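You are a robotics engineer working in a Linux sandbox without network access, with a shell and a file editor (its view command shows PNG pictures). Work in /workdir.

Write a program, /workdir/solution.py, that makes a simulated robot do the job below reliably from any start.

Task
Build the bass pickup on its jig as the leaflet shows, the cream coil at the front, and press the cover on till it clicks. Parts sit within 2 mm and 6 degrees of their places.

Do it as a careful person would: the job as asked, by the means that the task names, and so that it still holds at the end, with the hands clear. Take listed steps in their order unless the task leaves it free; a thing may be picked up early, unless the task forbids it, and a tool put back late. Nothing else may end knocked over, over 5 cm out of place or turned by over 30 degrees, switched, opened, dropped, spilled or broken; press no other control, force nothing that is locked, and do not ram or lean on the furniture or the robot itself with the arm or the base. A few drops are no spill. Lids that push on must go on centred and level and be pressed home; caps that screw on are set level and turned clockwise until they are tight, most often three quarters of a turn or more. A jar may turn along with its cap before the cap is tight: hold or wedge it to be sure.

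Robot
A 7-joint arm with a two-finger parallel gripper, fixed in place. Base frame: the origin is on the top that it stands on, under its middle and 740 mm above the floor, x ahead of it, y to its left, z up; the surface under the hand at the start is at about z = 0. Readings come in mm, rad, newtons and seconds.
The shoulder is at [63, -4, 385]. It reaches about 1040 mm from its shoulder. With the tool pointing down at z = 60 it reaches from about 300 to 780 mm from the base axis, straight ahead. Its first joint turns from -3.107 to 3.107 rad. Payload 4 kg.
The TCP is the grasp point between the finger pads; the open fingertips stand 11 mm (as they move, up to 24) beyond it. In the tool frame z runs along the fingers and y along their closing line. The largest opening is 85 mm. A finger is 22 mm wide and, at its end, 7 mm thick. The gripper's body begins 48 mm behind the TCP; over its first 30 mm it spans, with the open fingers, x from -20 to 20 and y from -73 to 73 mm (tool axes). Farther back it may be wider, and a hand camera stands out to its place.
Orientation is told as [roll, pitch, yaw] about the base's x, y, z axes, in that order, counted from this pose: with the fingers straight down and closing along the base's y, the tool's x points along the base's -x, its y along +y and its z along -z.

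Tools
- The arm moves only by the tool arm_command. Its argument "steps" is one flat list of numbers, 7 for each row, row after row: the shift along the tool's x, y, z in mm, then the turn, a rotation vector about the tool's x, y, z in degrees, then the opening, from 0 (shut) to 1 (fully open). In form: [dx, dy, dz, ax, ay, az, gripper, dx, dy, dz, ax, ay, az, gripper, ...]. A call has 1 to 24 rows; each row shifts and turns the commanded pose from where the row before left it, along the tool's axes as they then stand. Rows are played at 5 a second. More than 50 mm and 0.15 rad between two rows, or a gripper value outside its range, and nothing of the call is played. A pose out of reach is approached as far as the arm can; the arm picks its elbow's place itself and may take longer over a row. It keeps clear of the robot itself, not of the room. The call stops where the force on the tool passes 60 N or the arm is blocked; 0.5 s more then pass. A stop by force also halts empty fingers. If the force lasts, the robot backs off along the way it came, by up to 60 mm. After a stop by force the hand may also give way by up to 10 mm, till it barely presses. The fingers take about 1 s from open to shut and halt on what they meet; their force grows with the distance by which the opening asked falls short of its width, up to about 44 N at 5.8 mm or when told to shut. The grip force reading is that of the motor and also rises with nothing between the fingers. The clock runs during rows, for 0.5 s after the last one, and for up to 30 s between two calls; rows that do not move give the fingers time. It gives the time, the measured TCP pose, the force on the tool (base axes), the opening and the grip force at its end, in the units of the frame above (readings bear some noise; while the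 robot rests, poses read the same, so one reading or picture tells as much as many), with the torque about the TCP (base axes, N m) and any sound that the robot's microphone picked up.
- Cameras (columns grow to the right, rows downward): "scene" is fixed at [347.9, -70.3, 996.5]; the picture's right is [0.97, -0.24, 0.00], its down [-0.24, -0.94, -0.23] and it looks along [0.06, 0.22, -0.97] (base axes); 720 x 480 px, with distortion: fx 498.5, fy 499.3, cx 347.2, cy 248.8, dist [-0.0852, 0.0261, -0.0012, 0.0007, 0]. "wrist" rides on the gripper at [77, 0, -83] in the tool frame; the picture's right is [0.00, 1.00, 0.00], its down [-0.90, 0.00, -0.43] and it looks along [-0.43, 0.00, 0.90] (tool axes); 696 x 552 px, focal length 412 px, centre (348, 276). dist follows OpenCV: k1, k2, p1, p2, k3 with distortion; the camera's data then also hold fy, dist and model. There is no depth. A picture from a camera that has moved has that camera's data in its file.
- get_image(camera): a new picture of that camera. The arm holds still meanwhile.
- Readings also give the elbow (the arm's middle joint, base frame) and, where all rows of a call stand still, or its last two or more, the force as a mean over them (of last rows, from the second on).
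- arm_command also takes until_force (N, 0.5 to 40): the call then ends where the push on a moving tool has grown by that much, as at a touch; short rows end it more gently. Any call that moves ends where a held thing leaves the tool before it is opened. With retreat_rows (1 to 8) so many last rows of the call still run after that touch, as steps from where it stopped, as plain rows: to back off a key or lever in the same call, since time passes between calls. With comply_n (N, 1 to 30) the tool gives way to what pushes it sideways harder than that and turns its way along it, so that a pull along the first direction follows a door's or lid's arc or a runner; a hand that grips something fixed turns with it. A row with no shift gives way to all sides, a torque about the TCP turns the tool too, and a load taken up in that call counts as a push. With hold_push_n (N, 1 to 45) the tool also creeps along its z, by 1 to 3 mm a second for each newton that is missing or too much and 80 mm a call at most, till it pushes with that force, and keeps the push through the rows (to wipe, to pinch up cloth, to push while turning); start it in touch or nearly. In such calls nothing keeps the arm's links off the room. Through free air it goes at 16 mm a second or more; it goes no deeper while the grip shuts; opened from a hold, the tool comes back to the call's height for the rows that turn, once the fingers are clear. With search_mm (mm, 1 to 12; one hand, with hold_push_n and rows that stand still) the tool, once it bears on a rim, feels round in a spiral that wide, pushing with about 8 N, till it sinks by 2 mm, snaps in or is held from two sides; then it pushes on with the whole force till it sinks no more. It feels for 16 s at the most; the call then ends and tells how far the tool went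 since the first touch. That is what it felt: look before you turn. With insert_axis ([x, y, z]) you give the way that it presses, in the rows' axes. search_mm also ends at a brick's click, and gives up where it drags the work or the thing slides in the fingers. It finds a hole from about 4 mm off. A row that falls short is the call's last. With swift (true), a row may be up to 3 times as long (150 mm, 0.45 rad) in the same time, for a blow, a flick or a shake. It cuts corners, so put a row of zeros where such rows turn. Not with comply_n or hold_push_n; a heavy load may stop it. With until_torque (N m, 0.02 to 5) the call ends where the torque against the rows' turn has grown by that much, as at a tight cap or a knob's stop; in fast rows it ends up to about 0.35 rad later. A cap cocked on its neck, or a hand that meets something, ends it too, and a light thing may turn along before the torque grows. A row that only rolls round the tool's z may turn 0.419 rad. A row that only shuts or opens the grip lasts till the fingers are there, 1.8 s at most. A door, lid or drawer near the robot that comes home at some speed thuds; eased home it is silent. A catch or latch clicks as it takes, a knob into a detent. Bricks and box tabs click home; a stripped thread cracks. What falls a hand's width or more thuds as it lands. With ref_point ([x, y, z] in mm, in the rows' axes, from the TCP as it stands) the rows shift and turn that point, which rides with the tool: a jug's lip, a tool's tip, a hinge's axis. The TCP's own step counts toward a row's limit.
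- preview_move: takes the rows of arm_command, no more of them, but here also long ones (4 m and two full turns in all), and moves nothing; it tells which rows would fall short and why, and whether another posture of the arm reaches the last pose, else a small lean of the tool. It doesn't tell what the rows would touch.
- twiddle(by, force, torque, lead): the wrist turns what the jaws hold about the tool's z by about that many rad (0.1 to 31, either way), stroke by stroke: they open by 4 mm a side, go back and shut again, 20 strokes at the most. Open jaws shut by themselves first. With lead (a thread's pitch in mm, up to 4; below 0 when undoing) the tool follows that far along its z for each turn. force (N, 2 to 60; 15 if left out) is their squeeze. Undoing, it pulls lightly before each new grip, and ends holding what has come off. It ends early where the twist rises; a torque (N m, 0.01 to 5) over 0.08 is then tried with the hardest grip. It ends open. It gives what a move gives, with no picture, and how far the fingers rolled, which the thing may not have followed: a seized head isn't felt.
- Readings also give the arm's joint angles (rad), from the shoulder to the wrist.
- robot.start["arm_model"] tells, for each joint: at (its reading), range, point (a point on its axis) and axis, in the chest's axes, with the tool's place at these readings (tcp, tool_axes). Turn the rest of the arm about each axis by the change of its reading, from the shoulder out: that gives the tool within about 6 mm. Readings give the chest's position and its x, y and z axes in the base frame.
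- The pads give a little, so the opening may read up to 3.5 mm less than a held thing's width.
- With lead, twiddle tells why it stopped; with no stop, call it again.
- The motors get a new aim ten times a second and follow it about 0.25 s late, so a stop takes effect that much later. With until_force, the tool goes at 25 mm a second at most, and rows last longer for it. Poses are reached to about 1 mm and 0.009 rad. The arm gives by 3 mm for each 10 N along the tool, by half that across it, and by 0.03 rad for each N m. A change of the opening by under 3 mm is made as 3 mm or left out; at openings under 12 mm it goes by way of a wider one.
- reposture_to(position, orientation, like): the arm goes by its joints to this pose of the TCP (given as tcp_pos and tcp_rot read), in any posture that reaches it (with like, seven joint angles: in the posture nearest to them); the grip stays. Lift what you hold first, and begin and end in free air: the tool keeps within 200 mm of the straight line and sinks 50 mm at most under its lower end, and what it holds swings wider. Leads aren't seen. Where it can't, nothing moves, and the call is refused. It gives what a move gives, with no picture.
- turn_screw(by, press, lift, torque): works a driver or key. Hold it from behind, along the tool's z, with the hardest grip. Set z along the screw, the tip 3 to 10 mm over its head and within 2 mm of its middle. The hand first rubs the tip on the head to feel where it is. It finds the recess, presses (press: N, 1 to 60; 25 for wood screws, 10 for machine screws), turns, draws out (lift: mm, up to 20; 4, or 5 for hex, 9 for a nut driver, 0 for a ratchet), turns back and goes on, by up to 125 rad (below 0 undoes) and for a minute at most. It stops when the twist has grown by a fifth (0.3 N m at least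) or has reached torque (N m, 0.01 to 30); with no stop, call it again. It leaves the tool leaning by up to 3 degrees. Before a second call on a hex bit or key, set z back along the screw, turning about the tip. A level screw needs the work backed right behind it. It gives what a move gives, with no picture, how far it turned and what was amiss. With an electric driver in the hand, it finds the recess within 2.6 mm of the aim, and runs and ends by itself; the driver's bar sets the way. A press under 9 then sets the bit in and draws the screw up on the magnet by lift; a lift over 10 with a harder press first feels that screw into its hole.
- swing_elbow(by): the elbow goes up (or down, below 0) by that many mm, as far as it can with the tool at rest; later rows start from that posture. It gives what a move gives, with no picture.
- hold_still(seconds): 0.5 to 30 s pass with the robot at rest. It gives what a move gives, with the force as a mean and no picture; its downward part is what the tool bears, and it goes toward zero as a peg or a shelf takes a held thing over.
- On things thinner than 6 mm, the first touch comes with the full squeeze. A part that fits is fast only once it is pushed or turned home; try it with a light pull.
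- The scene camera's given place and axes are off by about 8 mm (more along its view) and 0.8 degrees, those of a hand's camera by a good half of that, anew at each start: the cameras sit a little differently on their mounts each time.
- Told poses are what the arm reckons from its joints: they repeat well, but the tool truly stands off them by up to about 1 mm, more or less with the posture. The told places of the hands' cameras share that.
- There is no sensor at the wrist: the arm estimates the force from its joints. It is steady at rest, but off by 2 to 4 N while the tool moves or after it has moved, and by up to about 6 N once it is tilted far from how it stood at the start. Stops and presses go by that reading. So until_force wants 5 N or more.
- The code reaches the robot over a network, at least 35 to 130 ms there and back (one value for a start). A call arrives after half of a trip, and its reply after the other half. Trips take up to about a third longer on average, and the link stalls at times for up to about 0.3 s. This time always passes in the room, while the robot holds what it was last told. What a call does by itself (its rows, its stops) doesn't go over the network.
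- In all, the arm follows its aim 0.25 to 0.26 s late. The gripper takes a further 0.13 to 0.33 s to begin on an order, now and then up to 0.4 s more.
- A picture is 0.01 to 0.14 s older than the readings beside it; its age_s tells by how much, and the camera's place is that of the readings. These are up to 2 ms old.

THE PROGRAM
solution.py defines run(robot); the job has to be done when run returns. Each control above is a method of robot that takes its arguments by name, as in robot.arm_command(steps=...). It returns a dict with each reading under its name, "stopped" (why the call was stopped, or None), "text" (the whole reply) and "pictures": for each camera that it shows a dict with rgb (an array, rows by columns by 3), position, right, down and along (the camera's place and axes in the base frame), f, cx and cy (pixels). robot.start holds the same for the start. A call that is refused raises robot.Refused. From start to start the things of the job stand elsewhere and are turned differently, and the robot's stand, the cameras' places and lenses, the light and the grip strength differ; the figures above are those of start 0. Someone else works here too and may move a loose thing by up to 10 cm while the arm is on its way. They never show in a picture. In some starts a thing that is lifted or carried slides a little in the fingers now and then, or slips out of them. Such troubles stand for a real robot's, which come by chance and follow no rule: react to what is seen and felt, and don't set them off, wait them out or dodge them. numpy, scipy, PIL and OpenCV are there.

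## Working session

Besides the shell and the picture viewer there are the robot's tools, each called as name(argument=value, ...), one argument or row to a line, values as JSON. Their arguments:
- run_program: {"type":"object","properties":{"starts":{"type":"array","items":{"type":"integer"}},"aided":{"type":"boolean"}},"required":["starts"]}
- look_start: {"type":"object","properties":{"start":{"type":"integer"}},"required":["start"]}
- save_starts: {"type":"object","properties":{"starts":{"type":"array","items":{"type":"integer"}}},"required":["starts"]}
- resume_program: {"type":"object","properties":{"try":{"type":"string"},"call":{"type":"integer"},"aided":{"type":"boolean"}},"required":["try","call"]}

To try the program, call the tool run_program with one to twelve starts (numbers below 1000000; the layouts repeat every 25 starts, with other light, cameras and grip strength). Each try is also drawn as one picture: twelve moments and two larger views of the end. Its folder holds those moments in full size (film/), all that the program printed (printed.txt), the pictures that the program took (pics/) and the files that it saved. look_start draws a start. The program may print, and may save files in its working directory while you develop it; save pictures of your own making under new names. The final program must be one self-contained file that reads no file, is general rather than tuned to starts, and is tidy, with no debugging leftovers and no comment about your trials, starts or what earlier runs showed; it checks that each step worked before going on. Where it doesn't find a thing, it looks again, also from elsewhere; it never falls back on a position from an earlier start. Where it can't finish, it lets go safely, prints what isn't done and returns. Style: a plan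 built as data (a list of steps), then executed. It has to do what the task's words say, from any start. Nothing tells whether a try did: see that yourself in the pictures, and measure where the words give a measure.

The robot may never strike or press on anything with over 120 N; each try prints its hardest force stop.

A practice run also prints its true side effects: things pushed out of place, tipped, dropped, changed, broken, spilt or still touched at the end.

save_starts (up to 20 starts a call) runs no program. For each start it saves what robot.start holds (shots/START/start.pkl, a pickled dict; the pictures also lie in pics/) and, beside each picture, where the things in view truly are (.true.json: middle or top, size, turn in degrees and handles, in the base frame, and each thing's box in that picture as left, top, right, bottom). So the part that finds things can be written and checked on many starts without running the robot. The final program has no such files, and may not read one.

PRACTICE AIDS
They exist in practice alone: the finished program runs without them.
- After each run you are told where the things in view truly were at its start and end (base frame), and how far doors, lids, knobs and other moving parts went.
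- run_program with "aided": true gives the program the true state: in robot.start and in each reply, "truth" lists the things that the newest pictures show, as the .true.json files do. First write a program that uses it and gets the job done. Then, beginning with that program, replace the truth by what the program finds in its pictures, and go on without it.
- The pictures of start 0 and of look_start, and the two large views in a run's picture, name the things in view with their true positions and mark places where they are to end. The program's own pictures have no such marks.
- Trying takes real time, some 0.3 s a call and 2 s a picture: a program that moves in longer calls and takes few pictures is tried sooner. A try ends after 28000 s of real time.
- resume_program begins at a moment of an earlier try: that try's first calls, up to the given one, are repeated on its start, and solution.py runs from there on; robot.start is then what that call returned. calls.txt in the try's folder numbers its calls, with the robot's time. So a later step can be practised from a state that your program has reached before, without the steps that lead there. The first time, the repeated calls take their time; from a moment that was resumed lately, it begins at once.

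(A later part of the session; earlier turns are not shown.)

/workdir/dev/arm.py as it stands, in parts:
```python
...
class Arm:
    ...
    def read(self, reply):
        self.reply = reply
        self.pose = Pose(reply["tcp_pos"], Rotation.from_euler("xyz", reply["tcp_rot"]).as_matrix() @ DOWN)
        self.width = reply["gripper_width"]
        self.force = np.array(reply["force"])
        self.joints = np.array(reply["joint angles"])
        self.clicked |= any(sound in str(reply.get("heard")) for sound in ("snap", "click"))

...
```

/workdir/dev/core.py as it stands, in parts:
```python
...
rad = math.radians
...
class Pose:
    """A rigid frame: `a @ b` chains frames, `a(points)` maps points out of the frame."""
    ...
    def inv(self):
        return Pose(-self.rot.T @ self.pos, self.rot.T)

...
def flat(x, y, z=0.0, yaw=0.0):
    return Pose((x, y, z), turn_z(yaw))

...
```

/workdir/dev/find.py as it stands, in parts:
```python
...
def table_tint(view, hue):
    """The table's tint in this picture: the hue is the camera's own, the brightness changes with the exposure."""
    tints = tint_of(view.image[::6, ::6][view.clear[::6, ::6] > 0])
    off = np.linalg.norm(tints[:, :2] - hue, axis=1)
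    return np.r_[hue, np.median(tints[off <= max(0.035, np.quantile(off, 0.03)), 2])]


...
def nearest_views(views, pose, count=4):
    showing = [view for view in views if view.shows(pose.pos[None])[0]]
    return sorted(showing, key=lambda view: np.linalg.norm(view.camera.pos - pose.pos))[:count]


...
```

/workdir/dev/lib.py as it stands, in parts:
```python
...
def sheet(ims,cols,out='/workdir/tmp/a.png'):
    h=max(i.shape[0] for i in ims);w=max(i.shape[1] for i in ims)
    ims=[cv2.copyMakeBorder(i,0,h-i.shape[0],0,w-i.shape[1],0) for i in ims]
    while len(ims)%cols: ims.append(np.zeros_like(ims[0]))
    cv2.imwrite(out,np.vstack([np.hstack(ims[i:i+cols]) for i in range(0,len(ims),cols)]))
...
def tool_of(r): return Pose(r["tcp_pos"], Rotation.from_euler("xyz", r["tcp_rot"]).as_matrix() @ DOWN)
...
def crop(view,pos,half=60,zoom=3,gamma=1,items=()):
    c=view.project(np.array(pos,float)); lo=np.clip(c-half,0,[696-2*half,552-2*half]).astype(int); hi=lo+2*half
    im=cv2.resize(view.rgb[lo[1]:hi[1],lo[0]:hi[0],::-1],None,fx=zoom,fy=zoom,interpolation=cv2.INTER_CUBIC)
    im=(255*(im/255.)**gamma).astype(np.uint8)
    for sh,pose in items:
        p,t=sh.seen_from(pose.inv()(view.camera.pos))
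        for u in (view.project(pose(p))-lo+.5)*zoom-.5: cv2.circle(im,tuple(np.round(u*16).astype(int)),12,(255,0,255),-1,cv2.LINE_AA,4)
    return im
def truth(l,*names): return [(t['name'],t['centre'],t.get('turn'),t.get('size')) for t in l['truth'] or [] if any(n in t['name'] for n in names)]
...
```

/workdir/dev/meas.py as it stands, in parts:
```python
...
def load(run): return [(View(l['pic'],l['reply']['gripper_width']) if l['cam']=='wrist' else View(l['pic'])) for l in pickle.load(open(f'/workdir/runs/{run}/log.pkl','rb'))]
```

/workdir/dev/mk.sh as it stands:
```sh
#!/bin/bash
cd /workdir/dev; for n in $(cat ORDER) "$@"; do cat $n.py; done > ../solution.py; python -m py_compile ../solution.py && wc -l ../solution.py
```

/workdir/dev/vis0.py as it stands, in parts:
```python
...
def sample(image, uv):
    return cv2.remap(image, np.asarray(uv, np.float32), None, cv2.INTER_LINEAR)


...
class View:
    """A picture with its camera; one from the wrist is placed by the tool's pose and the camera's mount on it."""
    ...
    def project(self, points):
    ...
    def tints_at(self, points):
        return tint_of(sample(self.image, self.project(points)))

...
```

```bash
cd /workdir && dev/mk.sh inj && (python tmp/t_stock.py 030_start127 2>&1 | tail -20; sed -n '/^class Builder/,/^    # ---- fitting/p' tmp/final.py | head -60)
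```

```text
1745 ../solution.py
30_start127 30s ['ok lying pole piece 0.56', 'FALSE tray 0.71 [-328.   32.   -1.]']
class Builder:
    def __init__(self, robot):
        self.robot = robot
        self.arm = Arm(robot)
        self.bench = Bench()
        self.held = self.taken = self.grasp = self.amiss = None
        self.unchecked = False
        self.perches = {}
        self.doubted_spots, self.empty_spots = [], []
        self.lucky_nudges = {}
        self.surveys = 0

    # ---- getting about

    def travel(self, goal, first=(), then=()):
        if self.arm.joints[5] < 0:
            self.carry(from_polar(azimuth(self.arm.pose.pos), 420, OVER_ALL + 90, 0, 0, polar(self.arm.pose)[5]))
            self.arm.unflip()
        self.carry(goal, first, then)

    def carry(self, goal, first=(), then=()):
        arm = self.arm
        hanging = tip_reach(min(first, default=arm.width)) if self.held is None else 42.0
        height = OVER_ALL if self.bench.leaflet is None else CARRY + hanging
        rows = self.bench.route(arm.aim, goal, arm.joints[6], max(arm.opening, arm.width), height)
        if rows is None:
            raise Setback("no free way for the arm")
        arm.glide([*first, *rows, *then])
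        arm.raise_elbow()

    def view_of(self, target, distance, twist=-180, lean=0):
        """A list with a picture of the target, or an empty one if the camera cannot get there."""
        tool = self.bench.viewpoint(target, distance, rad(twist), rad(lean))
        if tool is not None:
            with contextlib.suppress(Setback):
                self.travel(tool)
                return [self.arm.look()]
        return []

    # ---- looking round

    def find_jig(self):
        """Finds the jig from high up: where the scene camera suggests it, and failing that all round the arm."""
        scene = View(self.robot.get_image(camera="scene")["pictures"]["scene"])
        guesses = [pose.pos for _, pose in Chart([scene], flat(200, 0), 700, 850, 2.5).search(JIG, keep=2, apart=60)]
        guesses += [from_polar(rad(bearing), 500, 0, 0, 0, 0).pos for bearing in range(-120, 121, 30)]
        for guess in guesses:
            views = self.view_of(guess, 410)
            for score, jig in Chart(views, flat(*guess[:2]), 260, 260, 1.5).search(JIG, yaws=60):
                if score > 0.6:
                    return jig, views
        raise Setback("the jig is not in sight")

    def learn_bench(self):
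        """Finds the jig, its front and the leaflet, calibrates the wrist camera on the jig, and lists the parts."""
        bench = self.bench
        jig, views = self.find_jig()
        jig = fit(JIG, jig, views)[0]
        if print_on(views[0], jig, 1) > print_on(views[0], jig, -1):
            jig = jig @ flat(0, 0, 0, math.pi)
```

run_program(
  starts=[150,153,155,157,158,162,164,165,168,170],
  aided=true,
)

```text
start 150: the program ran to its end; ended at 686 s after 337 calls; force stops 0; side effects: none; picture: runs/031_start150/film.png
truly, at the start (base frame, mm): pickup base plate middle [604.0, 163.0, 22.0], turned 151.0 degrees; ceramic bar middle [214.0, 81.0, 5.0], turned -139.0 degrees; maple spacer middle [143.0, 305.0, 14.0], turned 8.0 degrees; cream coil middle [494.0, 333.0, 6.0], turned 1.0 degrees; maple spacer middle [133.0, 372.0, 14.0], turned 8.0 degrees; black coil middle [389.0, 322.0, 6.0], turned 36.0 degrees; pole piece middle [257.0, 321.0, 12.0], turned 22.0 degrees; pole piece middle [291.0, 153.0, 12.0], turned 144.0 degrees; pole piece middle [364.0, 389.0, 12.0], turned 21.0 degrees; pole piece middle [342.0, 94.0, 12.0], turned -95.0 degrees; pole piece middle [273.0, 106.0, 12.0], turned -124.0 degrees; pole piece middle [310.0, 387.0, 12.0], turned -11.0 degrees; pole piece middle [474.0, 385.0, 12.0], turned -45.0 degrees; pole piece middle [303.0, 313.0, 12.0], turned 65.0 degrees; pickup cover middle [518.0, 271.0, 12.0], turned -9.0 degrees; leaflet middle [376.0, 530.0, 133.0], turned -6.0 degrees
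truly, at the end (base frame, mm): pickup base plate middle [320.0, 230.0, 36.0], turned 180.0 degrees; ceramic bar middle [320.0, 230.0, 34.0], turned 180.0 degrees; maple spacer middle [320.0, 251.0, 34.0], turned 180.0 degrees; cream coil middle [320.0, 219.0, 45.0], turned 0.0 degrees; black coil middle [320.0, 242.0, 45.0], turned 0.0 degrees; pole piece middle [330.0, 219.0, 41.0], turned 0.0 degrees; pole piece middle [292.0, 218.0, 41.0], turned 146.0 degrees; pole piece middle [349.0, 241.0, 41.0], turned 66.0 degrees; pole piece middle [292.0, 242.0, 41.0], turned -58.0 degrees; pole piece middle [349.0, 218.0, 41.0], turned -120.0 degrees; pole piece middle [311.0, 242.0, 41.0], turned -56.0 degrees; pole piece middle [330.0, 242.0, 41.0], turned -45.0 degrees; pole piece middle [310.0, 219.0, 41.0], turned 37.0 degrees; pickup cover middle [320.0, 230.0, 41.0], turned 0.0 degrees; pole block middle [144.0, 200.0, 8.0], turned 0.0 degrees; slotted block middle [138.0, 338.0, 6.0], turned 8.0 degrees
The pickup is built.

start 153: the program ran to its end; ended at 640 s after 333 calls; force stops 0; side effects: none; picture: runs/031_start153/film.png
truly, at the start (base frame, mm): pickup base plate middle [152.0, -593.0, 22.0], turned 176.0 degrees; ceramic bar middle [45.0, -328.0, 5.0], turned 130.0 degrees; maple spacer middle [263.0, -151.0, 14.0], turned -90.0 degrees; cream coil middle [388.0, -510.0, 6.0], turned -110.0 degrees; maple spacer middle [331.0, -152.0, 14.0], turned -90.0 degrees; black coil middle [311.0, -381.0, 6.0], turned -84.0 degrees; pole piece middle [395.0, -362.0, 12.0], turned 149.0 degrees; pole piece middle [310.0, -261.0, 12.0], turned -8.0 degrees; pole piece middle [329.0, -307.0, 12.0], turned 154.0 degrees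; pole piece middle [360.0, -235.0, 12.0], turned -133.0 degrees; pole piece middle [374.0, -323.0, 12.0], turned 30.0 degrees; pole piece middle [82.0, -207.0, 12.0], turned -117.0 degrees; pole piece middle [123.0, -298.0, 12.0], turned 86.0 degrees; pole piece middle [241.0, -505.0, 12.0], turned 157.0 degrees; pickup cover middle [300.0, -530.0, 12.0], turned -84.0 degrees; plate block middle [170.0, -535.0, 8.0], turned -70.0 degrees
truly, at the end (base frame, mm): pickup base plate middle [230.0, -320.0, 36.0], turned -90.0 degrees; ceramic bar middle [230.0, -321.0, 34.0], turned 90.0 degrees; maple spacer middle [210.0, -321.0, 34.0], turned -90.0 degrees; cream coil middle [219.0, -320.0, 45.0], turned -90.0 degrees; maple spacer middle [251.0, -321.0, 34.0], turned -90.0 degrees; black coil middle [242.0, -320.0, 45.0], turned -90.0 degrees; pole piece middle [242.0, -292.0, 41.0], turned 124.0 degrees; pole piece middle [219.0, -291.0, 41.0], turned -22.0 degrees; pole piece middle [242.0, -349.0, 41.0], turned -95.0 degrees; pole piece middle [219.0, -348.0, 41.0], turned -158.0 degrees; pole piece middle [219.0, -330.0, 41.0], turned 12.0 degrees; pole piece middle [242.0, -330.0, 41.0], turned -104.0 degrees; pole piece middle [219.0, -310.0, 41.0], turned 113.0 degrees; pole piece middle [242.0, -311.0, 41.0], turned 170.0 degrees; pickup cover middle [230.0, -320.0, 41.0], turned -90.0 degrees; pole block middle [200.0, -144.0, 8.0], turned -90.0 degrees
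The pickup is built.

start 155: the program ran to its end; ended at 985 s after 507 calls; force stops 0; side effects: none; picture: runs/031_start155/film.png
truly, at the start (base frame, mm): pickup base plate middle [118.0, -673.0, 10.0], turned 59.0 degrees; ceramic bar middle [137.0, -480.0, 5.0], turned 71.0 degrees; maple spacer middle [293.0, -238.0, 14.0], turned -90.0 degrees; cream coil middle [358.0, -590.0, 6.0], turned -109.0 degrees; maple spacer middle [361.0, -238.0, 14.0], turned -90.0 degrees; black coil middle [341.0, -361.0, 6.0], turned 73.0 degrees; pole piece middle [40.0, -411.0, 12.0], turned 6.0 degrees; pole piece middle [250.0, -317.0, 12.0], turned 175.0 degrees; pole piece middle [26.0, -314.0, 12.0], turned -37.0 degrees; pole piece middle [157.0, -369.0, 12.0], turned 119.0 degrees; pole piece middle [62.0, -551.0, 12.0], turned 171.0 degrees; pole piece middle [251.0, -533.0, 12.0], turned -177.0 degrees; pole piece middle [104.0, -288.0, 12.0], turned -159.0 degrees; pole piece middle [430.0, -255.0, 12.0], turned 180.0 degrees; pickup cover middle [283.0, -611.0, 12.0], turned -98.0 degrees; plate block middle [185.0, -612.0, 8.0], turned -78.0 degrees
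truly, at the end (base frame, mm): pickup base plate middle [230.0, -420.0, 36.0], turned 90.0 degrees; ceramic bar middle [231.0, -421.0, 34.0], turned 90.0 degrees; maple spacer middle [210.0, -421.0, 34.0], turned -90.0 degrees; cream coil middle [219.0, -421.0, 45.0], turned -90.0 degrees; maple spacer middle [251.0, -421.0, 34.0], turned -90.0 degrees; black coil middle [379.0, -373.0, 11.0], turned 66.0 degrees; pole piece middle [40.0, -411.0, 12.0], turned 6.0 degrees; pole piece middle [250.0, -317.0, 12.0], turned 175.0 degrees; pole piece middle [26.0, -314.0, 12.0], turned -37.0 degrees; pole piece middle [157.0, -369.0, 12.0], turned 119.0 degrees; pole piece middle [62.0, -551.0, 12.0], turned 171.0 degrees; pole piece middle [251.0, -533.0, 12.0], turned -177.0 degrees; pole piece middle [104.0, -288.0, 12.0], turned -159.0 degrees; pole piece middle [430.0, -255.0, 12.0], turned 180.0 degrees; pickup cover middle [283.0, -611.0, 12.0], turned -98.0 degrees; leaflet middle [511.0, -529.0, 133.0], turned -87.0 degrees
Not done: black coil onto the back posts; pole piece into hole 1 of the cream coil; pole piece into hole 2 of the cream coil; pole piece into hole 3 of the cream coil; pole piece into hole 4 of the cream coil; pole piece into hole 1 of the black coil; pole piece into hole 2 of the black coil; pole piece into hole 3 of the black coil; pole piece into hole 4 of the black coil; cover on till it clicks

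start 157: the program ran to its end; ended at 879 s after 446 calls; force stops 0; side effects: none; picture: runs/031_start157/film.png
truly, at the start (base frame, mm): pickup base plate middle [481.0, 100.0, 10.0], turned -145.0 degrees; ceramic bar middle [249.0, 107.0, 5.0], turned 101.0 degrees; maple spacer middle [148.0, 286.0, 14.0], turned 0.0 degrees; cream coil middle [484.0, 394.0, 6.0], turned 0.0 degrees; maple spacer middle [148.0, 354.0, 14.0], turned 0.0 degrees; black coil middle [393.0, 343.0, 6.0], turned -111.0 degrees; pole piece middle [378.0, 156.0, 12.0], turned 157.0 degrees; pole piece middle [325.0, 293.0, 12.0], turned -98.0 degrees; pole piece middle [184.0, 111.0, 12.0], turned -122.0 degrees; pole piece middle [276.0, 381.0, 12.0], turned -31.0 degrees; pole piece middle [200.0, -6.0, 12.0], turned 146.0 degrees; pole piece middle [203.0, 387.0, 12.0], turned 54.0 degrees; pole piece middle [259.0, 328.0, 12.0], turned -104.0 degrees; pole piece middle [310.0, 392.0, 12.0], turned -63.0 degrees; pickup cover middle [512.0, 309.0, 12.0], turned 10.0 degrees; slotted block middle [148.0, 320.0, 6.0], turned 0.0 degrees
truly, at the end (base frame, mm): pickup base plate middle [320.0, 230.0, 36.0], turned 0.0 degrees; ceramic bar middle [321.0, 230.0, 34.0], turned 0.0 degrees; cream coil middle [320.0, 219.0, 45.0], turned 0.0 degrees; maple spacer middle [321.0, 209.0, 34.0], turned 0.0 degrees; black coil middle [321.0, 242.0, 45.0], turned -180.0 degrees; pole piece middle [349.0, 242.0, 41.0], turned 82.0 degrees; pole piece middle [292.0, 218.0, 41.0], turned -163.0 degrees; pole piece middle [292.0, 241.0, 41.0], turned -110.0 degrees; pole piece middle [330.0, 218.0, 41.0], turned -55.0 degrees; pole piece middle [330.0,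 242.0, 41.0], turned 169.0 degrees; pole piece middle [311.0, 241.0, 41.0], turned 24.0 degrees; pole piece middle [311.0, 219.0, 41.0], turned -146.0 degrees; pole piece middle [349.0, 218.0, 41.0], turned -94.0 degrees; pickup cover middle [320.0, 230.0, 41.0], turned 0.0 degrees; pole block middle [144.0, 200.0, 8.0], turned 0.0 degrees; plate block middle [495.0, 180.0, 8.0], turned 0.0 degrees
The pickup is built.

start 158: the program ran to its end; ended at 759 s after 372 calls; force stops 0; side effects: none; picture: runs/031_start158/film.png
truly, at the start (base frame, mm): pickup base plate middle [683.0, -529.0, 18.0], turned 38.0 degrees; ceramic bar middle [593.0, -161.0, 5.0], turned 44.0 degrees; maple spacer middle [513.0, -88.0, 14.0], turned -57.0 degrees; cream coil middle [762.0, -272.0, 6.0], turned -70.0 degrees; maple spacer middle [570.0, -51.0, 14.0], turned -57.0 degrees; black coil middle [693.0, -208.0, 6.0], turned 78.0 degrees; pole piece middle [628.0, -174.0, 12.0], turned 3.0 degrees; pole piece middle [619.0, -411.0, 12.0], turned 159.0 degrees; pole piece middle [684.0, -132.0, 12.0], turned -118.0 degrees; pole piece middle [459.0, -310.0, 12.0], turned -61.0 degrees; pole piece middle [510.0, -407.0, 12.0], turned -45.0 degrees; pole piece middle [450.0, -351.0, 12.0], turned -85.0 degrees; pole piece middle [330.0, -308.0, 12.0], turned -46.0 degrees; pole piece middle [430.0, -291.0, 12.0], turned -7.0 degrees; pickup cover middle [757.0, -387.0, 12.0], turned -43.0 degrees; pole block middle [455.0, -173.0, 8.0], turned -45.0 degrees
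truly, at the end (base frame, mm): pickup base plate middle [601.0, -276.0, 36.0], turned 135.0 degrees; ceramic bar middle [602.0, -276.0, 34.0], turned -45.0 degrees; cream coil middle [593.0, -284.0, 45.0], turned -45.0 degrees; black coil middle [609.0, -267.0, 45.0], turned 135.0 degrees; pole piece middle [616.0, -274.0, 41.0], turned 130.0 degrees; pole piece middle [573.0, -264.0, 41.0], turned 179.0 degrees; pole piece middle [600.0, -291.0, 41.0], turned -109.0 degrees; pole piece middle [630.0, -288.0, 41.0], turned -167.0 degrees; pole piece middle [586.0, -277.0, 41.0], turned -11.0 degrees; pole piece middle [613.0, -304.0, 41.0], turned -59.0 degrees; pole piece middle [603.0, -261.0, 41.0], turned -12.0 degrees; pole piece middle [589.0, -247.0, 41.0], turned 16.0 degrees; pickup cover middle [601.0, -276.0, 41.0], turned -45.0 degrees; pole block middle [455.0, -173.0, 8.0], turned -45.0 degrees; slotted block middle [542.0, -69.0, 6.0], turned -57.0 degrees; leaflet middle [851.0, -102.0, 133.0], turned -41.0 degrees
The pickup is built.

start 162: the program ran to its end; ended at 542 s after 217 calls; force stops 0; side effects: none; picture: runs/031_start162/film.png
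truly, at the start (base frame, mm): pickup base plate middle [723.0, -547.0, 10.0], turned -156.0 degrees; ceramic bar middle [664.0, -138.0, 5.0], turned -29.0 degrees; maple spacer middle [505.0, -104.0, 14.0], turned -55.0 degrees; cream coil middle [817.0, -290.0, 6.0], turned -48.0 degrees; maple spacer middle [560.0, -65.0, 14.0], turned -55.0 degrees; black coil middle [700.0, -249.0, 6.0], turned -45.0 degrees; pole piece middle [613.0, -410.0, 12.0], turned -106.0 degrees; pole piece middle [488.0, -338.0, 12.0], turned -23.0 degrees; pole piece middle [453.0, -346.0, 12.0], turned -168.0 degrees; pole piece middle [561.0, -347.0, 12.0], turned 41.0 degrees; pole piece middle [651.0, -197.0, 12.0], turned 142.0 degrees; pole piece middle [516.0, -390.0, 12.0], turned 168.0 degrees; pole piece middle [558.0, -397.0, 12.0], turned -100.0 degrees; pole piece middle [602.0, -164.0, 12.0], turned -12.0 degrees; pickup cover middle [737.0, -380.0, 12.0], turned -33.0 degrees; thumb screw middle [323.0, -104.0, 20.0], turned -45.0 degrees
truly, at the end (base frame, mm): pickup base plate middle [601.0, -276.0, 36.0], turned -45.0 degrees; ceramic bar middle [603.0, -238.0, 17.0], turned -43.0 degrees; maple spacer middle [505.0, -104.0, 14.0], turned -55.0 degrees; cream coil middle [817.0, -290.0, 6.0], turned -48.0 degrees; maple spacer middle [560.0, -65.0, 14.0], turned -55.0 degrees; black coil middle [700.0, -249.0, 6.0], turned -45.0 degrees; pole piece middle [613.0, -410.0, 12.0], turned -106.0 degrees; pole piece middle [488.0, -338.0, 12.0], turned -23.0 degrees; pole piece middle [453.0, -346.0, 12.0], turned -168.0 degrees; pole piece middle [561.0, -347.0, 12.0], turned 41.0 degrees; pole piece middle [651.0, -197.0, 12.0], turned 142.0 degrees; pole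 piece middle [516.0, -390.0, 12.0], turned 168.0 degrees; pole piece middle [558.0, -397.0, 12.0], turned -100.0 degrees; pole piece middle [602.0, -164.0, 12.0], turned -12.0 degrees; pickup cover middle [737.0, -380.0, 12.0], turned -33.0 degrees; pole block middle [455.0, -173.0, 8.0], turned -45.0 degrees
Not done: ceramic bar into the middle channel; spacer into the front channel; spacer into the back channel; cream coil onto the front posts; black coil onto the back posts; pole piece into hole 1 of the cream coil; pole piece into hole 2 of the cream coil; pole piece into hole 3 of the cream coil; pole piece into hole 4 of the cream coil; pole piece into hole 1 of the black coil; pole piece into hole 2 of the black coil; pole piece into hole 3 of the black coil; pole piece into hole 4 of the black coil; cover on till it clicks

start 164: the program ran to its end; ended at 946 s after 449 calls; force stops 0; side effects: none; picture: runs/031_start164/film.png
truly, at the start (base frame, mm): pickup base plate middle [601.0, -437.0, 10.0], turned 47.0 degrees; ceramic bar middle [506.0, -393.0, 5.0], turned -117.0 degrees; maple spacer middle [567.0, -128.0, 14.0], turned -33.0 degrees; cream coil middle [876.0, -329.0, 6.0], turned 87.0 degrees; maple spacer middle [604.0, -71.0, 14.0], turned -33.0 degrees; black coil middle [717.0, -201.0, 6.0], turned -117.0 degrees; pole piece middle [461.0, -360.0, 12.0], turned 78.0 degrees; pole piece middle [417.0, -272.0, 12.0], turned -107.0 degrees; pole piece middle [497.0, -300.0, 12.0], turned 104.0 degrees; pole piece middle [349.0, -246.0, 12.0], turned 149.0 degrees; pole piece middle [775.0, -303.0, 12.0], turned -99.0 degrees; pole piece middle [627.0, -184.0, 12.0], turned -27.0 degrees; pole piece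 middle [670.0, -161.0, 12.0], turned -91.0 degrees; pole piece middle [559.0, -358.0, 12.0], turned -79.0 degrees; pickup cover middle [765.0, -395.0, 12.0], turned -50.0 degrees; thumb screw middle [359.0, -139.0, 20.0], turned -45.0 degrees
truly, at the end (base frame, mm): pickup base plate middle [637.0, -311.0, 36.0], turned 135.0 degrees; ceramic bar middle [637.0, -312.0, 34.0], turned -45.0 degrees; cream coil middle [628.0, -320.0, 45.0], turned 135.0 degrees; black coil middle [645.0, -303.0, 45.0], turned 135.0 degrees; pole piece middle [652.0, -310.0, 41.0], turned -161.0 degrees; pole piece middle [625.0, -283.0, 41.0], turned -79.0 degrees; pole piece middle [622.0, -313.0, 41.0], turned 147.0 degrees; pole piece middle [639.0, -297.0, 41.0], turned 169.0 degrees; pole piece middle [635.0, -327.0, 41.0], turned -101.0 degrees; pole piece middle [649.0, -340.0, 41.0], turned -112.0 degrees; pole piece middle [665.0, -324.0, 41.0], turned -101.0 degrees; pole piece middle [609.0, -300.0, 41.0], turned -54.0 degrees; pickup cover middle [637.0, -311.0, 41.0], turned -45.0 degrees; pole block middle [491.0, -208.0, 8.0], turned -45.0 degrees; plate block middle [725.0, -470.0, 8.0], turned -45.0 degrees; slotted block middle [585.0, -99.0, 6.0], turned -33.0 degrees
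The pickup is built.

start 165: the program ran to its end; ended at 964 s after 474 calls; force stops 0; side effects: none; picture: runs/031_start165/film.png
truly, at the start (base frame, mm): pickup base plate middle [477.0, -260.0, 21.0], turned 39.0 degrees; ceramic bar middle [646.0, -123.0, 5.0], turned -43.0 degrees; maple spacer middle [519.0, -109.0, 14.0], turned -41.0 degrees; cream coil middle [785.0, -277.0, 6.0], turned -55.0 degrees; maple spacer middle [564.0, -58.0, 14.0], turned -41.0 degrees; black coil middle [692.0, -222.0, 6.0], turned 130.0 degrees; pole piece middle [284.0, -285.0, 12.0], turned 159.0 degrees; pole piece middle [668.0, -258.0, 12.0], turned 98.0 degrees; pole piece middle [422.0, -340.0, 12.0], turned -7.0 degrees; pole piece middle [494.0, 35.0, 12.0], turned -127.0 degrees; pole piece middle [719.0, -506.0, 12.0], turned 127.0 degrees; pole piece middle [581.0, -379.0, 12.0], turned 78.0 degrees; pole piece middle [371.0, -306.0, 12.0], turned -42.0 degrees; pole piece middle [734.0, -199.0, 12.0], turned -64.0 degrees; pickup cover middle [760.0, -374.0, 12.0], turned -49.0 degrees; pole block middle [455.0, -172.0, 8.0], turned -45.0 degrees
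truly, at the end (base frame, mm): pickup base plate middle [601.0, -276.0, 36.0], turned 135.0 degrees; ceramic bar middle [602.0, -276.0, 34.0], turned -45.0 degrees; cream coil middle [593.0, -284.0, 45.0], turned -45.0 degrees; black coil middle [609.0, -268.0, 45.0], turned 135.0 degrees; pole piece middle [603.0, -261.0, 41.0], turned -169.0 degrees; pole piece middle [573.0, -264.0, 41.0], turned 113.0 degrees; pole piece middle [630.0, -288.0, 41.0], turned -166.0 degrees; pole piece middle [616.0, -275.0, 41.0], turned -135.0 degrees; pole piece middle [589.0, -248.0, 41.0], turned 80.0 degrees; pole piece middle [586.0, -278.0, 41.0], turned 108.0 degrees; pole piece middle [614.0, -304.0, 41.0], turned -21.0 degrees; pole piece middle [600.0, -291.0, 41.0], turned -56.0 degrees; pickup cover middle [601.0, -276.0, 41.0], turned -45.0 degrees; pole block middle [455.0, -172.0, 8.0], turned -45.0 degrees; slotted block middle [541.0, -83.0, 6.0], turned -41.0 degrees; plate block middle [689.0, -435.0, 8.0], turned -45.0 degrees
The pickup is built.

start 168: the program ran to its end; ended at 736 s after 361 calls; force stops 0; side effects: none; picture: runs/031_start168/film.png
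truly, at the start (base frame, mm): pickup base plate middle [689.0, -494.0, 21.0], turned 162.0 degrees; ceramic bar middle [594.0, -173.0, 5.0], turned 155.0 degrees; maple spacer middle [513.0, -118.0, 14.0], turned -44.0 degrees; cream coil middle [787.0, -294.0, 6.0], turned -31.0 degrees; maple spacer middle [561.0, -69.0, 14.0], turned -44.0 degrees; black coil middle [687.0, -228.0, 6.0], turned -42.0 degrees; pole piece middle [676.0, -162.0, 12.0], turned 19.0 degrees; pole piece middle [373.0, -193.0, 12.0], turned 34.0 degrees; pole piece middle [682.0, -249.0, 12.0], turned 83.0 degrees; pole piece middle [713.0, -154.0, 12.0], turned -11.0 degrees; pole piece middle [728.0, -207.0, 12.0], turned 175.0 degrees; pole piece middle [606.0, -432.0, 12.0], turned 117.0 degrees; pole piece middle [436.0, -322.0, 12.0], turned -158.0 degrees; pole piece middle [658.0, -95.0, 12.0], turned -116.0 degrees; pickup cover middle [727.0, -356.0, 12.0], turned -44.0 degrees; pole block middle [455.0, -173.0, 8.0], turned -45.0 degrees
truly, at the end (base frame, mm): pickup base plate middle [602.0, -276.0, 36.0], turned 135.0 degrees; ceramic bar middle [602.0, -276.0, 34.0], turned 135.0 degrees; maple spacer middle [587.0, -291.0, 34.0], turned -45.0 degrees; cream coil middle [594.0, -284.0, 45.0], turned -45.0 degrees; maple spacer middle [616.0, -261.0, 34.0], turned -45.0 degrees; black coil middle [609.0, -267.0, 45.0], turned -45.0 degrees; pole piece middle [573.0, -264.0, 41.0], turned 21.0 degrees; pole piece middle [616.0, -274.0, 41.0], turned 33.0 degrees; pole piece middle [630.0, -288.0, 41.0], turned -9.0 degrees; pole piece middle [614.0, -304.0, 41.0], turned -11.0 degrees; pole piece middle [587.0, -277.0, 41.0], turned 171.0 degrees; pole piece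 middle [600.0, -291.0, 41.0], turned 143.0 degrees; pole piece middle [589.0, -247.0, 41.0], turned -146.0 degrees; pole piece middle [603.0, -261.0, 41.0], turned -116.0 degrees; pickup cover middle [602.0, -276.0, 41.0], turned -45.0 degrees; pole block middle [455.0, -173.0, 8.0], turned -45.0 degrees
The pickup is built.

start 170: the program ran to its end; ended at 773 s after 357 calls; force stops 0; side effects: none; picture: runs/031_start170/film.png
truly, at the start (base frame, mm): pickup base plate middle [87.0, -468.0, 10.0], turned -102.0 degrees; ceramic bar middle [352.0, -431.0, 5.0], turned 168.0 degrees; maple spacer middle [264.0, -327.0, 14.0], turned -92.0 degrees; cream coil middle [396.0, -708.0, 6.0], turned -114.0 degrees; maple spacer middle [332.0, -330.0, 14.0], turned -92.0 degrees; black coil middle [319.0, -579.0, 6.0], turned 92.0 degrees; pole piece middle [19.0, -283.0, 12.0], turned 166.0 degrees; pole piece middle [388.0, -314.0, 12.0], turned 78.0 degrees; pole piece middle [393.0, -514.0, 12.0], turned -158.0 degrees; pole piece middle [96.0, -338.0, 12.0], turned -121.0 degrees; pole piece middle [471.0, -318.0, 12.0], turned -42.0 degrees; pole piece middle [304.0, -623.0, 12.0], turned 65.0 degrees; pole piece middle [390.0, -555.0, 12.0], turned 57.0 degrees; pole piece middle [63.0, -657.0, 12.0], turned 177.0 degrees; pickup cover middle [305.0, -728.0, 12.0], turned -88.0 degrees; pole block middle [200.0, -344.0, 8.0], turned -90.0 degrees
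truly, at the end (base frame, mm): pickup base plate middle [231.0, -520.0, 36.0], turned -90.0 degrees; ceramic bar middle [231.0, -521.0, 34.0], turned 90.0 degrees; maple spacer middle [241.0, -327.0, 3.0], turned -92.0 degrees; cream coil middle [396.0, -708.0, 6.0], turned -114.0 degrees; maple spacer middle [210.0, -521.0, 34.0], turned -90.0 degrees; black coil middle [319.0, -579.0, 6.0], turned 92.0 degrees; pole piece middle [19.0, -283.0, 12.0], turned 166.0 degrees; pole piece middle [388.0, -314.0, 12.0], turned 78.0 degrees; pole piece middle [96.0, -338.0, 12.0], turned -121.0 degrees; pole piece middle [471.0, -318.0, 12.0], turned -42.0 degrees; pole piece middle [304.0, -623.0, 12.0], turned 65.0 degrees; pole piece middle [63.0, -657.0, 12.0], turned 177.0 degrees; pickup cover middle [305.0, -728.0, 12.0], turned -88.0 degrees; thumb screw middle [155.0, -202.0, 20.0], turned -90.0 degrees; pole block middle [200.0, -344.0, 8.0], turned -90.0 degrees; thumb screw middle [155.0, -158.0, 20.0], turned -90.0 degrees
Not done: spacer into the back channel; cream coil onto the front posts; black coil onto the back posts; pole piece into hole 1 of the cream coil; pole piece into hole 2 of the cream coil; pole piece into hole 3 of the cream coil; pole piece into hole 4 of the cream coil; pole piece into hole 1 of the black coil; pole piece into hole 2 of the black coil; pole piece into hole 3 of the black coil; pole piece into hole 4 of the black coil; cover on till it clicks
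```

```bash
cd /workdir && dev/mk.sh >/dev/null; echo drops $(cat runs/031_*/trace.txt | grep -c "^LOST"); for s in 155 162 170; do f=runs/031_start$s/trace.txt; echo "== $s"; grep 'SETBACK\|LOST\|INJ' $f | grep -v "arm was stopped" | cut -c1-70 | uniq -c | tail -7; done; cat > tmp/q.py <<'E'
exec(open('/workdir/dev/lib.py').read())
ims=[]
for r,pos in (('031_start155',(379,-373,11)),('031_start162',(603,-238,17)),('031_start170',(241,-327,3))):
    L=pickle.load(open(f'/workdir/runs/{r}/log.pkl','rb'))[-14:]; m=Pose(*L[-1]['mount'])
    V=[View(l['pic'],tool_of(l['reply']),m,l['reply']['gripper_width']) for l in L]
    vs=nearest_views(V,Pose(pos),2)
    ims+=[crop(v,pos,130,1.6) for v in vs]
sheet([ims[k] for k in (0,2,4,1,3,5)],3)
E
python tmp/q.py
```

```text
drops 44
== 155
      1 LOST bar [ 137.23 -479.92  100.  ] [ 230.4 -419.3   99.6]
      1 INJ bar 43
      1 LOST bar [ 138.03 -479.36   72.3 ] [ 138.4 -479.4   92.2]
      1 INJ cream coil 32
      1 LOST cream coil [ 359.23 -589.3    58.03] [ 359.  -589.4   78.6]
      1 LOST black coil [ 341.89 -361.02   58.88] [ 342.1 -360.2   88.8]
     13 SETBACK no black coil is in sight
== 162
      1 INJ bar 26
      1 LOST bar [ 663.9  -137.44   54.03] [ 663.7 -137.5   73.9]
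      1 INJ carry bar [-24.  68. 100.]
      1 LOST bar [ 632.15 -209.05  100.  ] [ 602.  -275.    67.9]
     12 SETBACK no way to grasp the bar
== 170
      1 INJ base plate 33
      1 LOST base plate [ 108.87 -470.24   53.  ] [ 108.9 -469.8   72.7]
      1 INJ spacer 29
      1 LOST spacer [ 263.74 -335.22   67.95] [ 263.6 -335.1   88.3]
      1 INJ spacer 41
      1 LOST spacer [ 332.16 -329.61   79.95] [ 332.1 -329.1  100.2]
     14 SETBACK no way to grasp the flat spacer
```

View /workdir/tmp/a.png

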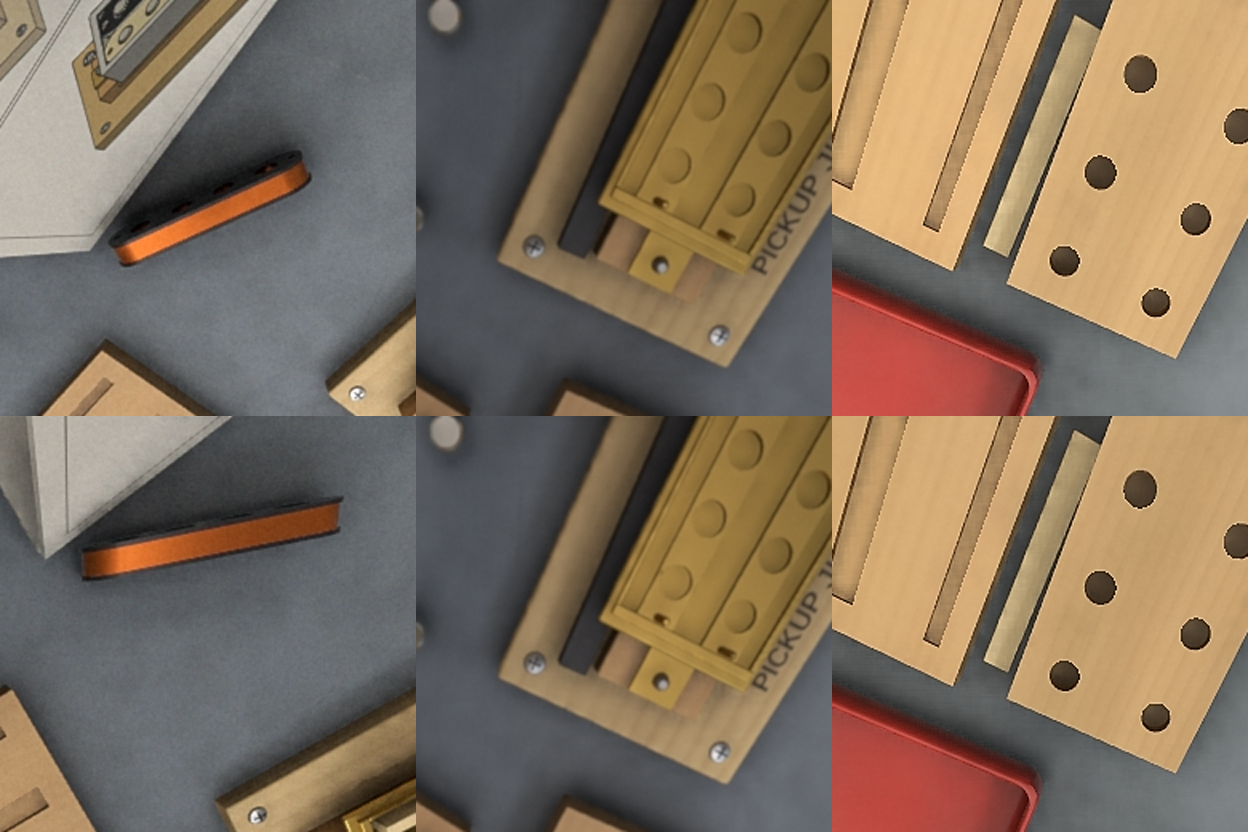

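```bash
cd /workdir && cat > tmp/q.py <<'E'
exec(open('/workdir/dev/lib.py').read())
L=pickle.load(open(f'/workdir/runs/031_start155/log.pkl','rb')); m=Pose(*L[-1]['mount'])
s=pickle.load(open(sorted(glob.glob('/workdir/runs/031_start155/state_*.pkl'))[0],'rb'))
ks=[k for k,l in enumerate(L) if any(n=='black coil' and abs(c[2]-11)<1 for n,c,_,_ in truth(l,'black coil'))]
print(ks[:5],L[ks[0]]['reply']['time'],[t for t in L[ks[0]]['truth'] if 'black' in t['name']])
V=[View(l['pic'],tool_of(l['reply']),m,l['reply']['gripper_width']) for l in L[ks[0]:ks[0]+16]]
pose=flat(379,-373,0,rad(66))
vs=nearest_views(V,pose,4)
ims=[]
x,y=np.meshgrid(np.arange(-55,55,.18),np.arange(-16,16,.18))
for v in vs:
    P=pose(np.dstack([x,y,0*x+22])); ims.append(cv2.remap(v.rgb[...,::-1],v.project(P).astype(np.float32),None,cv2.INTER_CUBIC))
    print(np.round(pose.inv()(v.camera.pos)), np.median(v.tints_at(pose(np.mgrid[-30:30:3,-2:2.1:2,21.5:22].reshape(3,-1).T)[None])[0],0)-table_tint(v,s['hue']))
    prof=sample(v.image,v.project(pose(np.mgrid[-25:25:2,-8:8.1:.5,22:23].reshape(3,25,-1).T))).mean(1); print(np.round(prof[:,0]).astype(int))
sheet(ims,2)
E
python tmp/q.py; grep -n "LOST black" -B3 runs/031_start155/trace.txt | cut -c1-100;  grep "LOST spacer" -B3 runs/031_start170/trace.txt | tail -4| cut -c1-100; for s in 155 162 170; do ls runs/031_start$s/state_* | sed 's/.*state_//' | sort -n | tail -1; grep -A1 "^LOST" runs/031_start$s/trace.txt | tail -1; done; sed -n 100,104p runs/031_start162/calls.txt
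```

```text
[50, 51, 52, 53, 54] 360.4 [{'name': 'black coil', 'centre': [379.0, -373.0, 11.0], 'size': [87.0, 22.0, 11.0], 'yaw': 66.0, 'tilt': 90, 'foot_top_z': [0.0, 22.0]}]
[ 50. -70. 242.] [ 0.69  0.85 -0.21]
[ 28  29  30  34  46  62  86 120 152 168 173 173 173 173 173 173 172 172 172 172 170 161 138 103  75  64  70  81  88  89  89  90  90]
[ -73. -113.  241.] [0.63 0.8  0.06]
[ 18  19  25  39  62  89 121 157 188 207 215 217 217 218 218 217 217 217 216 214 206 187 155 119  94  83  82  86  88  89  89  89  90]
[-135.    5.  242.] [ 0.74  0.9  -0.35]
[ 37  35  35  37  44  56  81 112 134 141 143 144 144 145 145 145 145 146 146 146 146 140 123  92  66  57  63  67  68  68  69  70  71]
[-39. -78. 270.] [ 0.68  0.84 -0.09]
[ 21  23  26  36  54  76 105 138 167 183 189 191 191 191 191 191 191 191 191 191 187 175 150 117  89  75  73  75  78  79  79  79  80]
202-   ! 170 353.4 stopped in row 8: the held thing left the tool; the commanded pose is now the mea
203-   short stopped in row 8: the held thing left the tool; the commanded pose is now the measured 
204-SETBACK the arm was stopped on its way
205:LOST black coil [ 341.89 -361.02   58.88] [ 342.1 -360.2   88.8]
  shut (0.00 -0.26 0.15 | -0.29 0.11 0.08) 4.9 35.0
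INJ spacer 41
SETBACK the arm was stopped on its way
LOST spacer [ 332.16 -329.61   79.95] [ 332.1 -329.1  100.2]
159.pkl
  pic 50 t 360.4
65.pkl
  pic 30 t 203.8
225.pkl
  pic 77 t 432.1
100 203.9 s get_image
101 205.7 s arm_command
102 205.7 s get_image
103 207.6 s arm_command
104 207.6 s get_image
```

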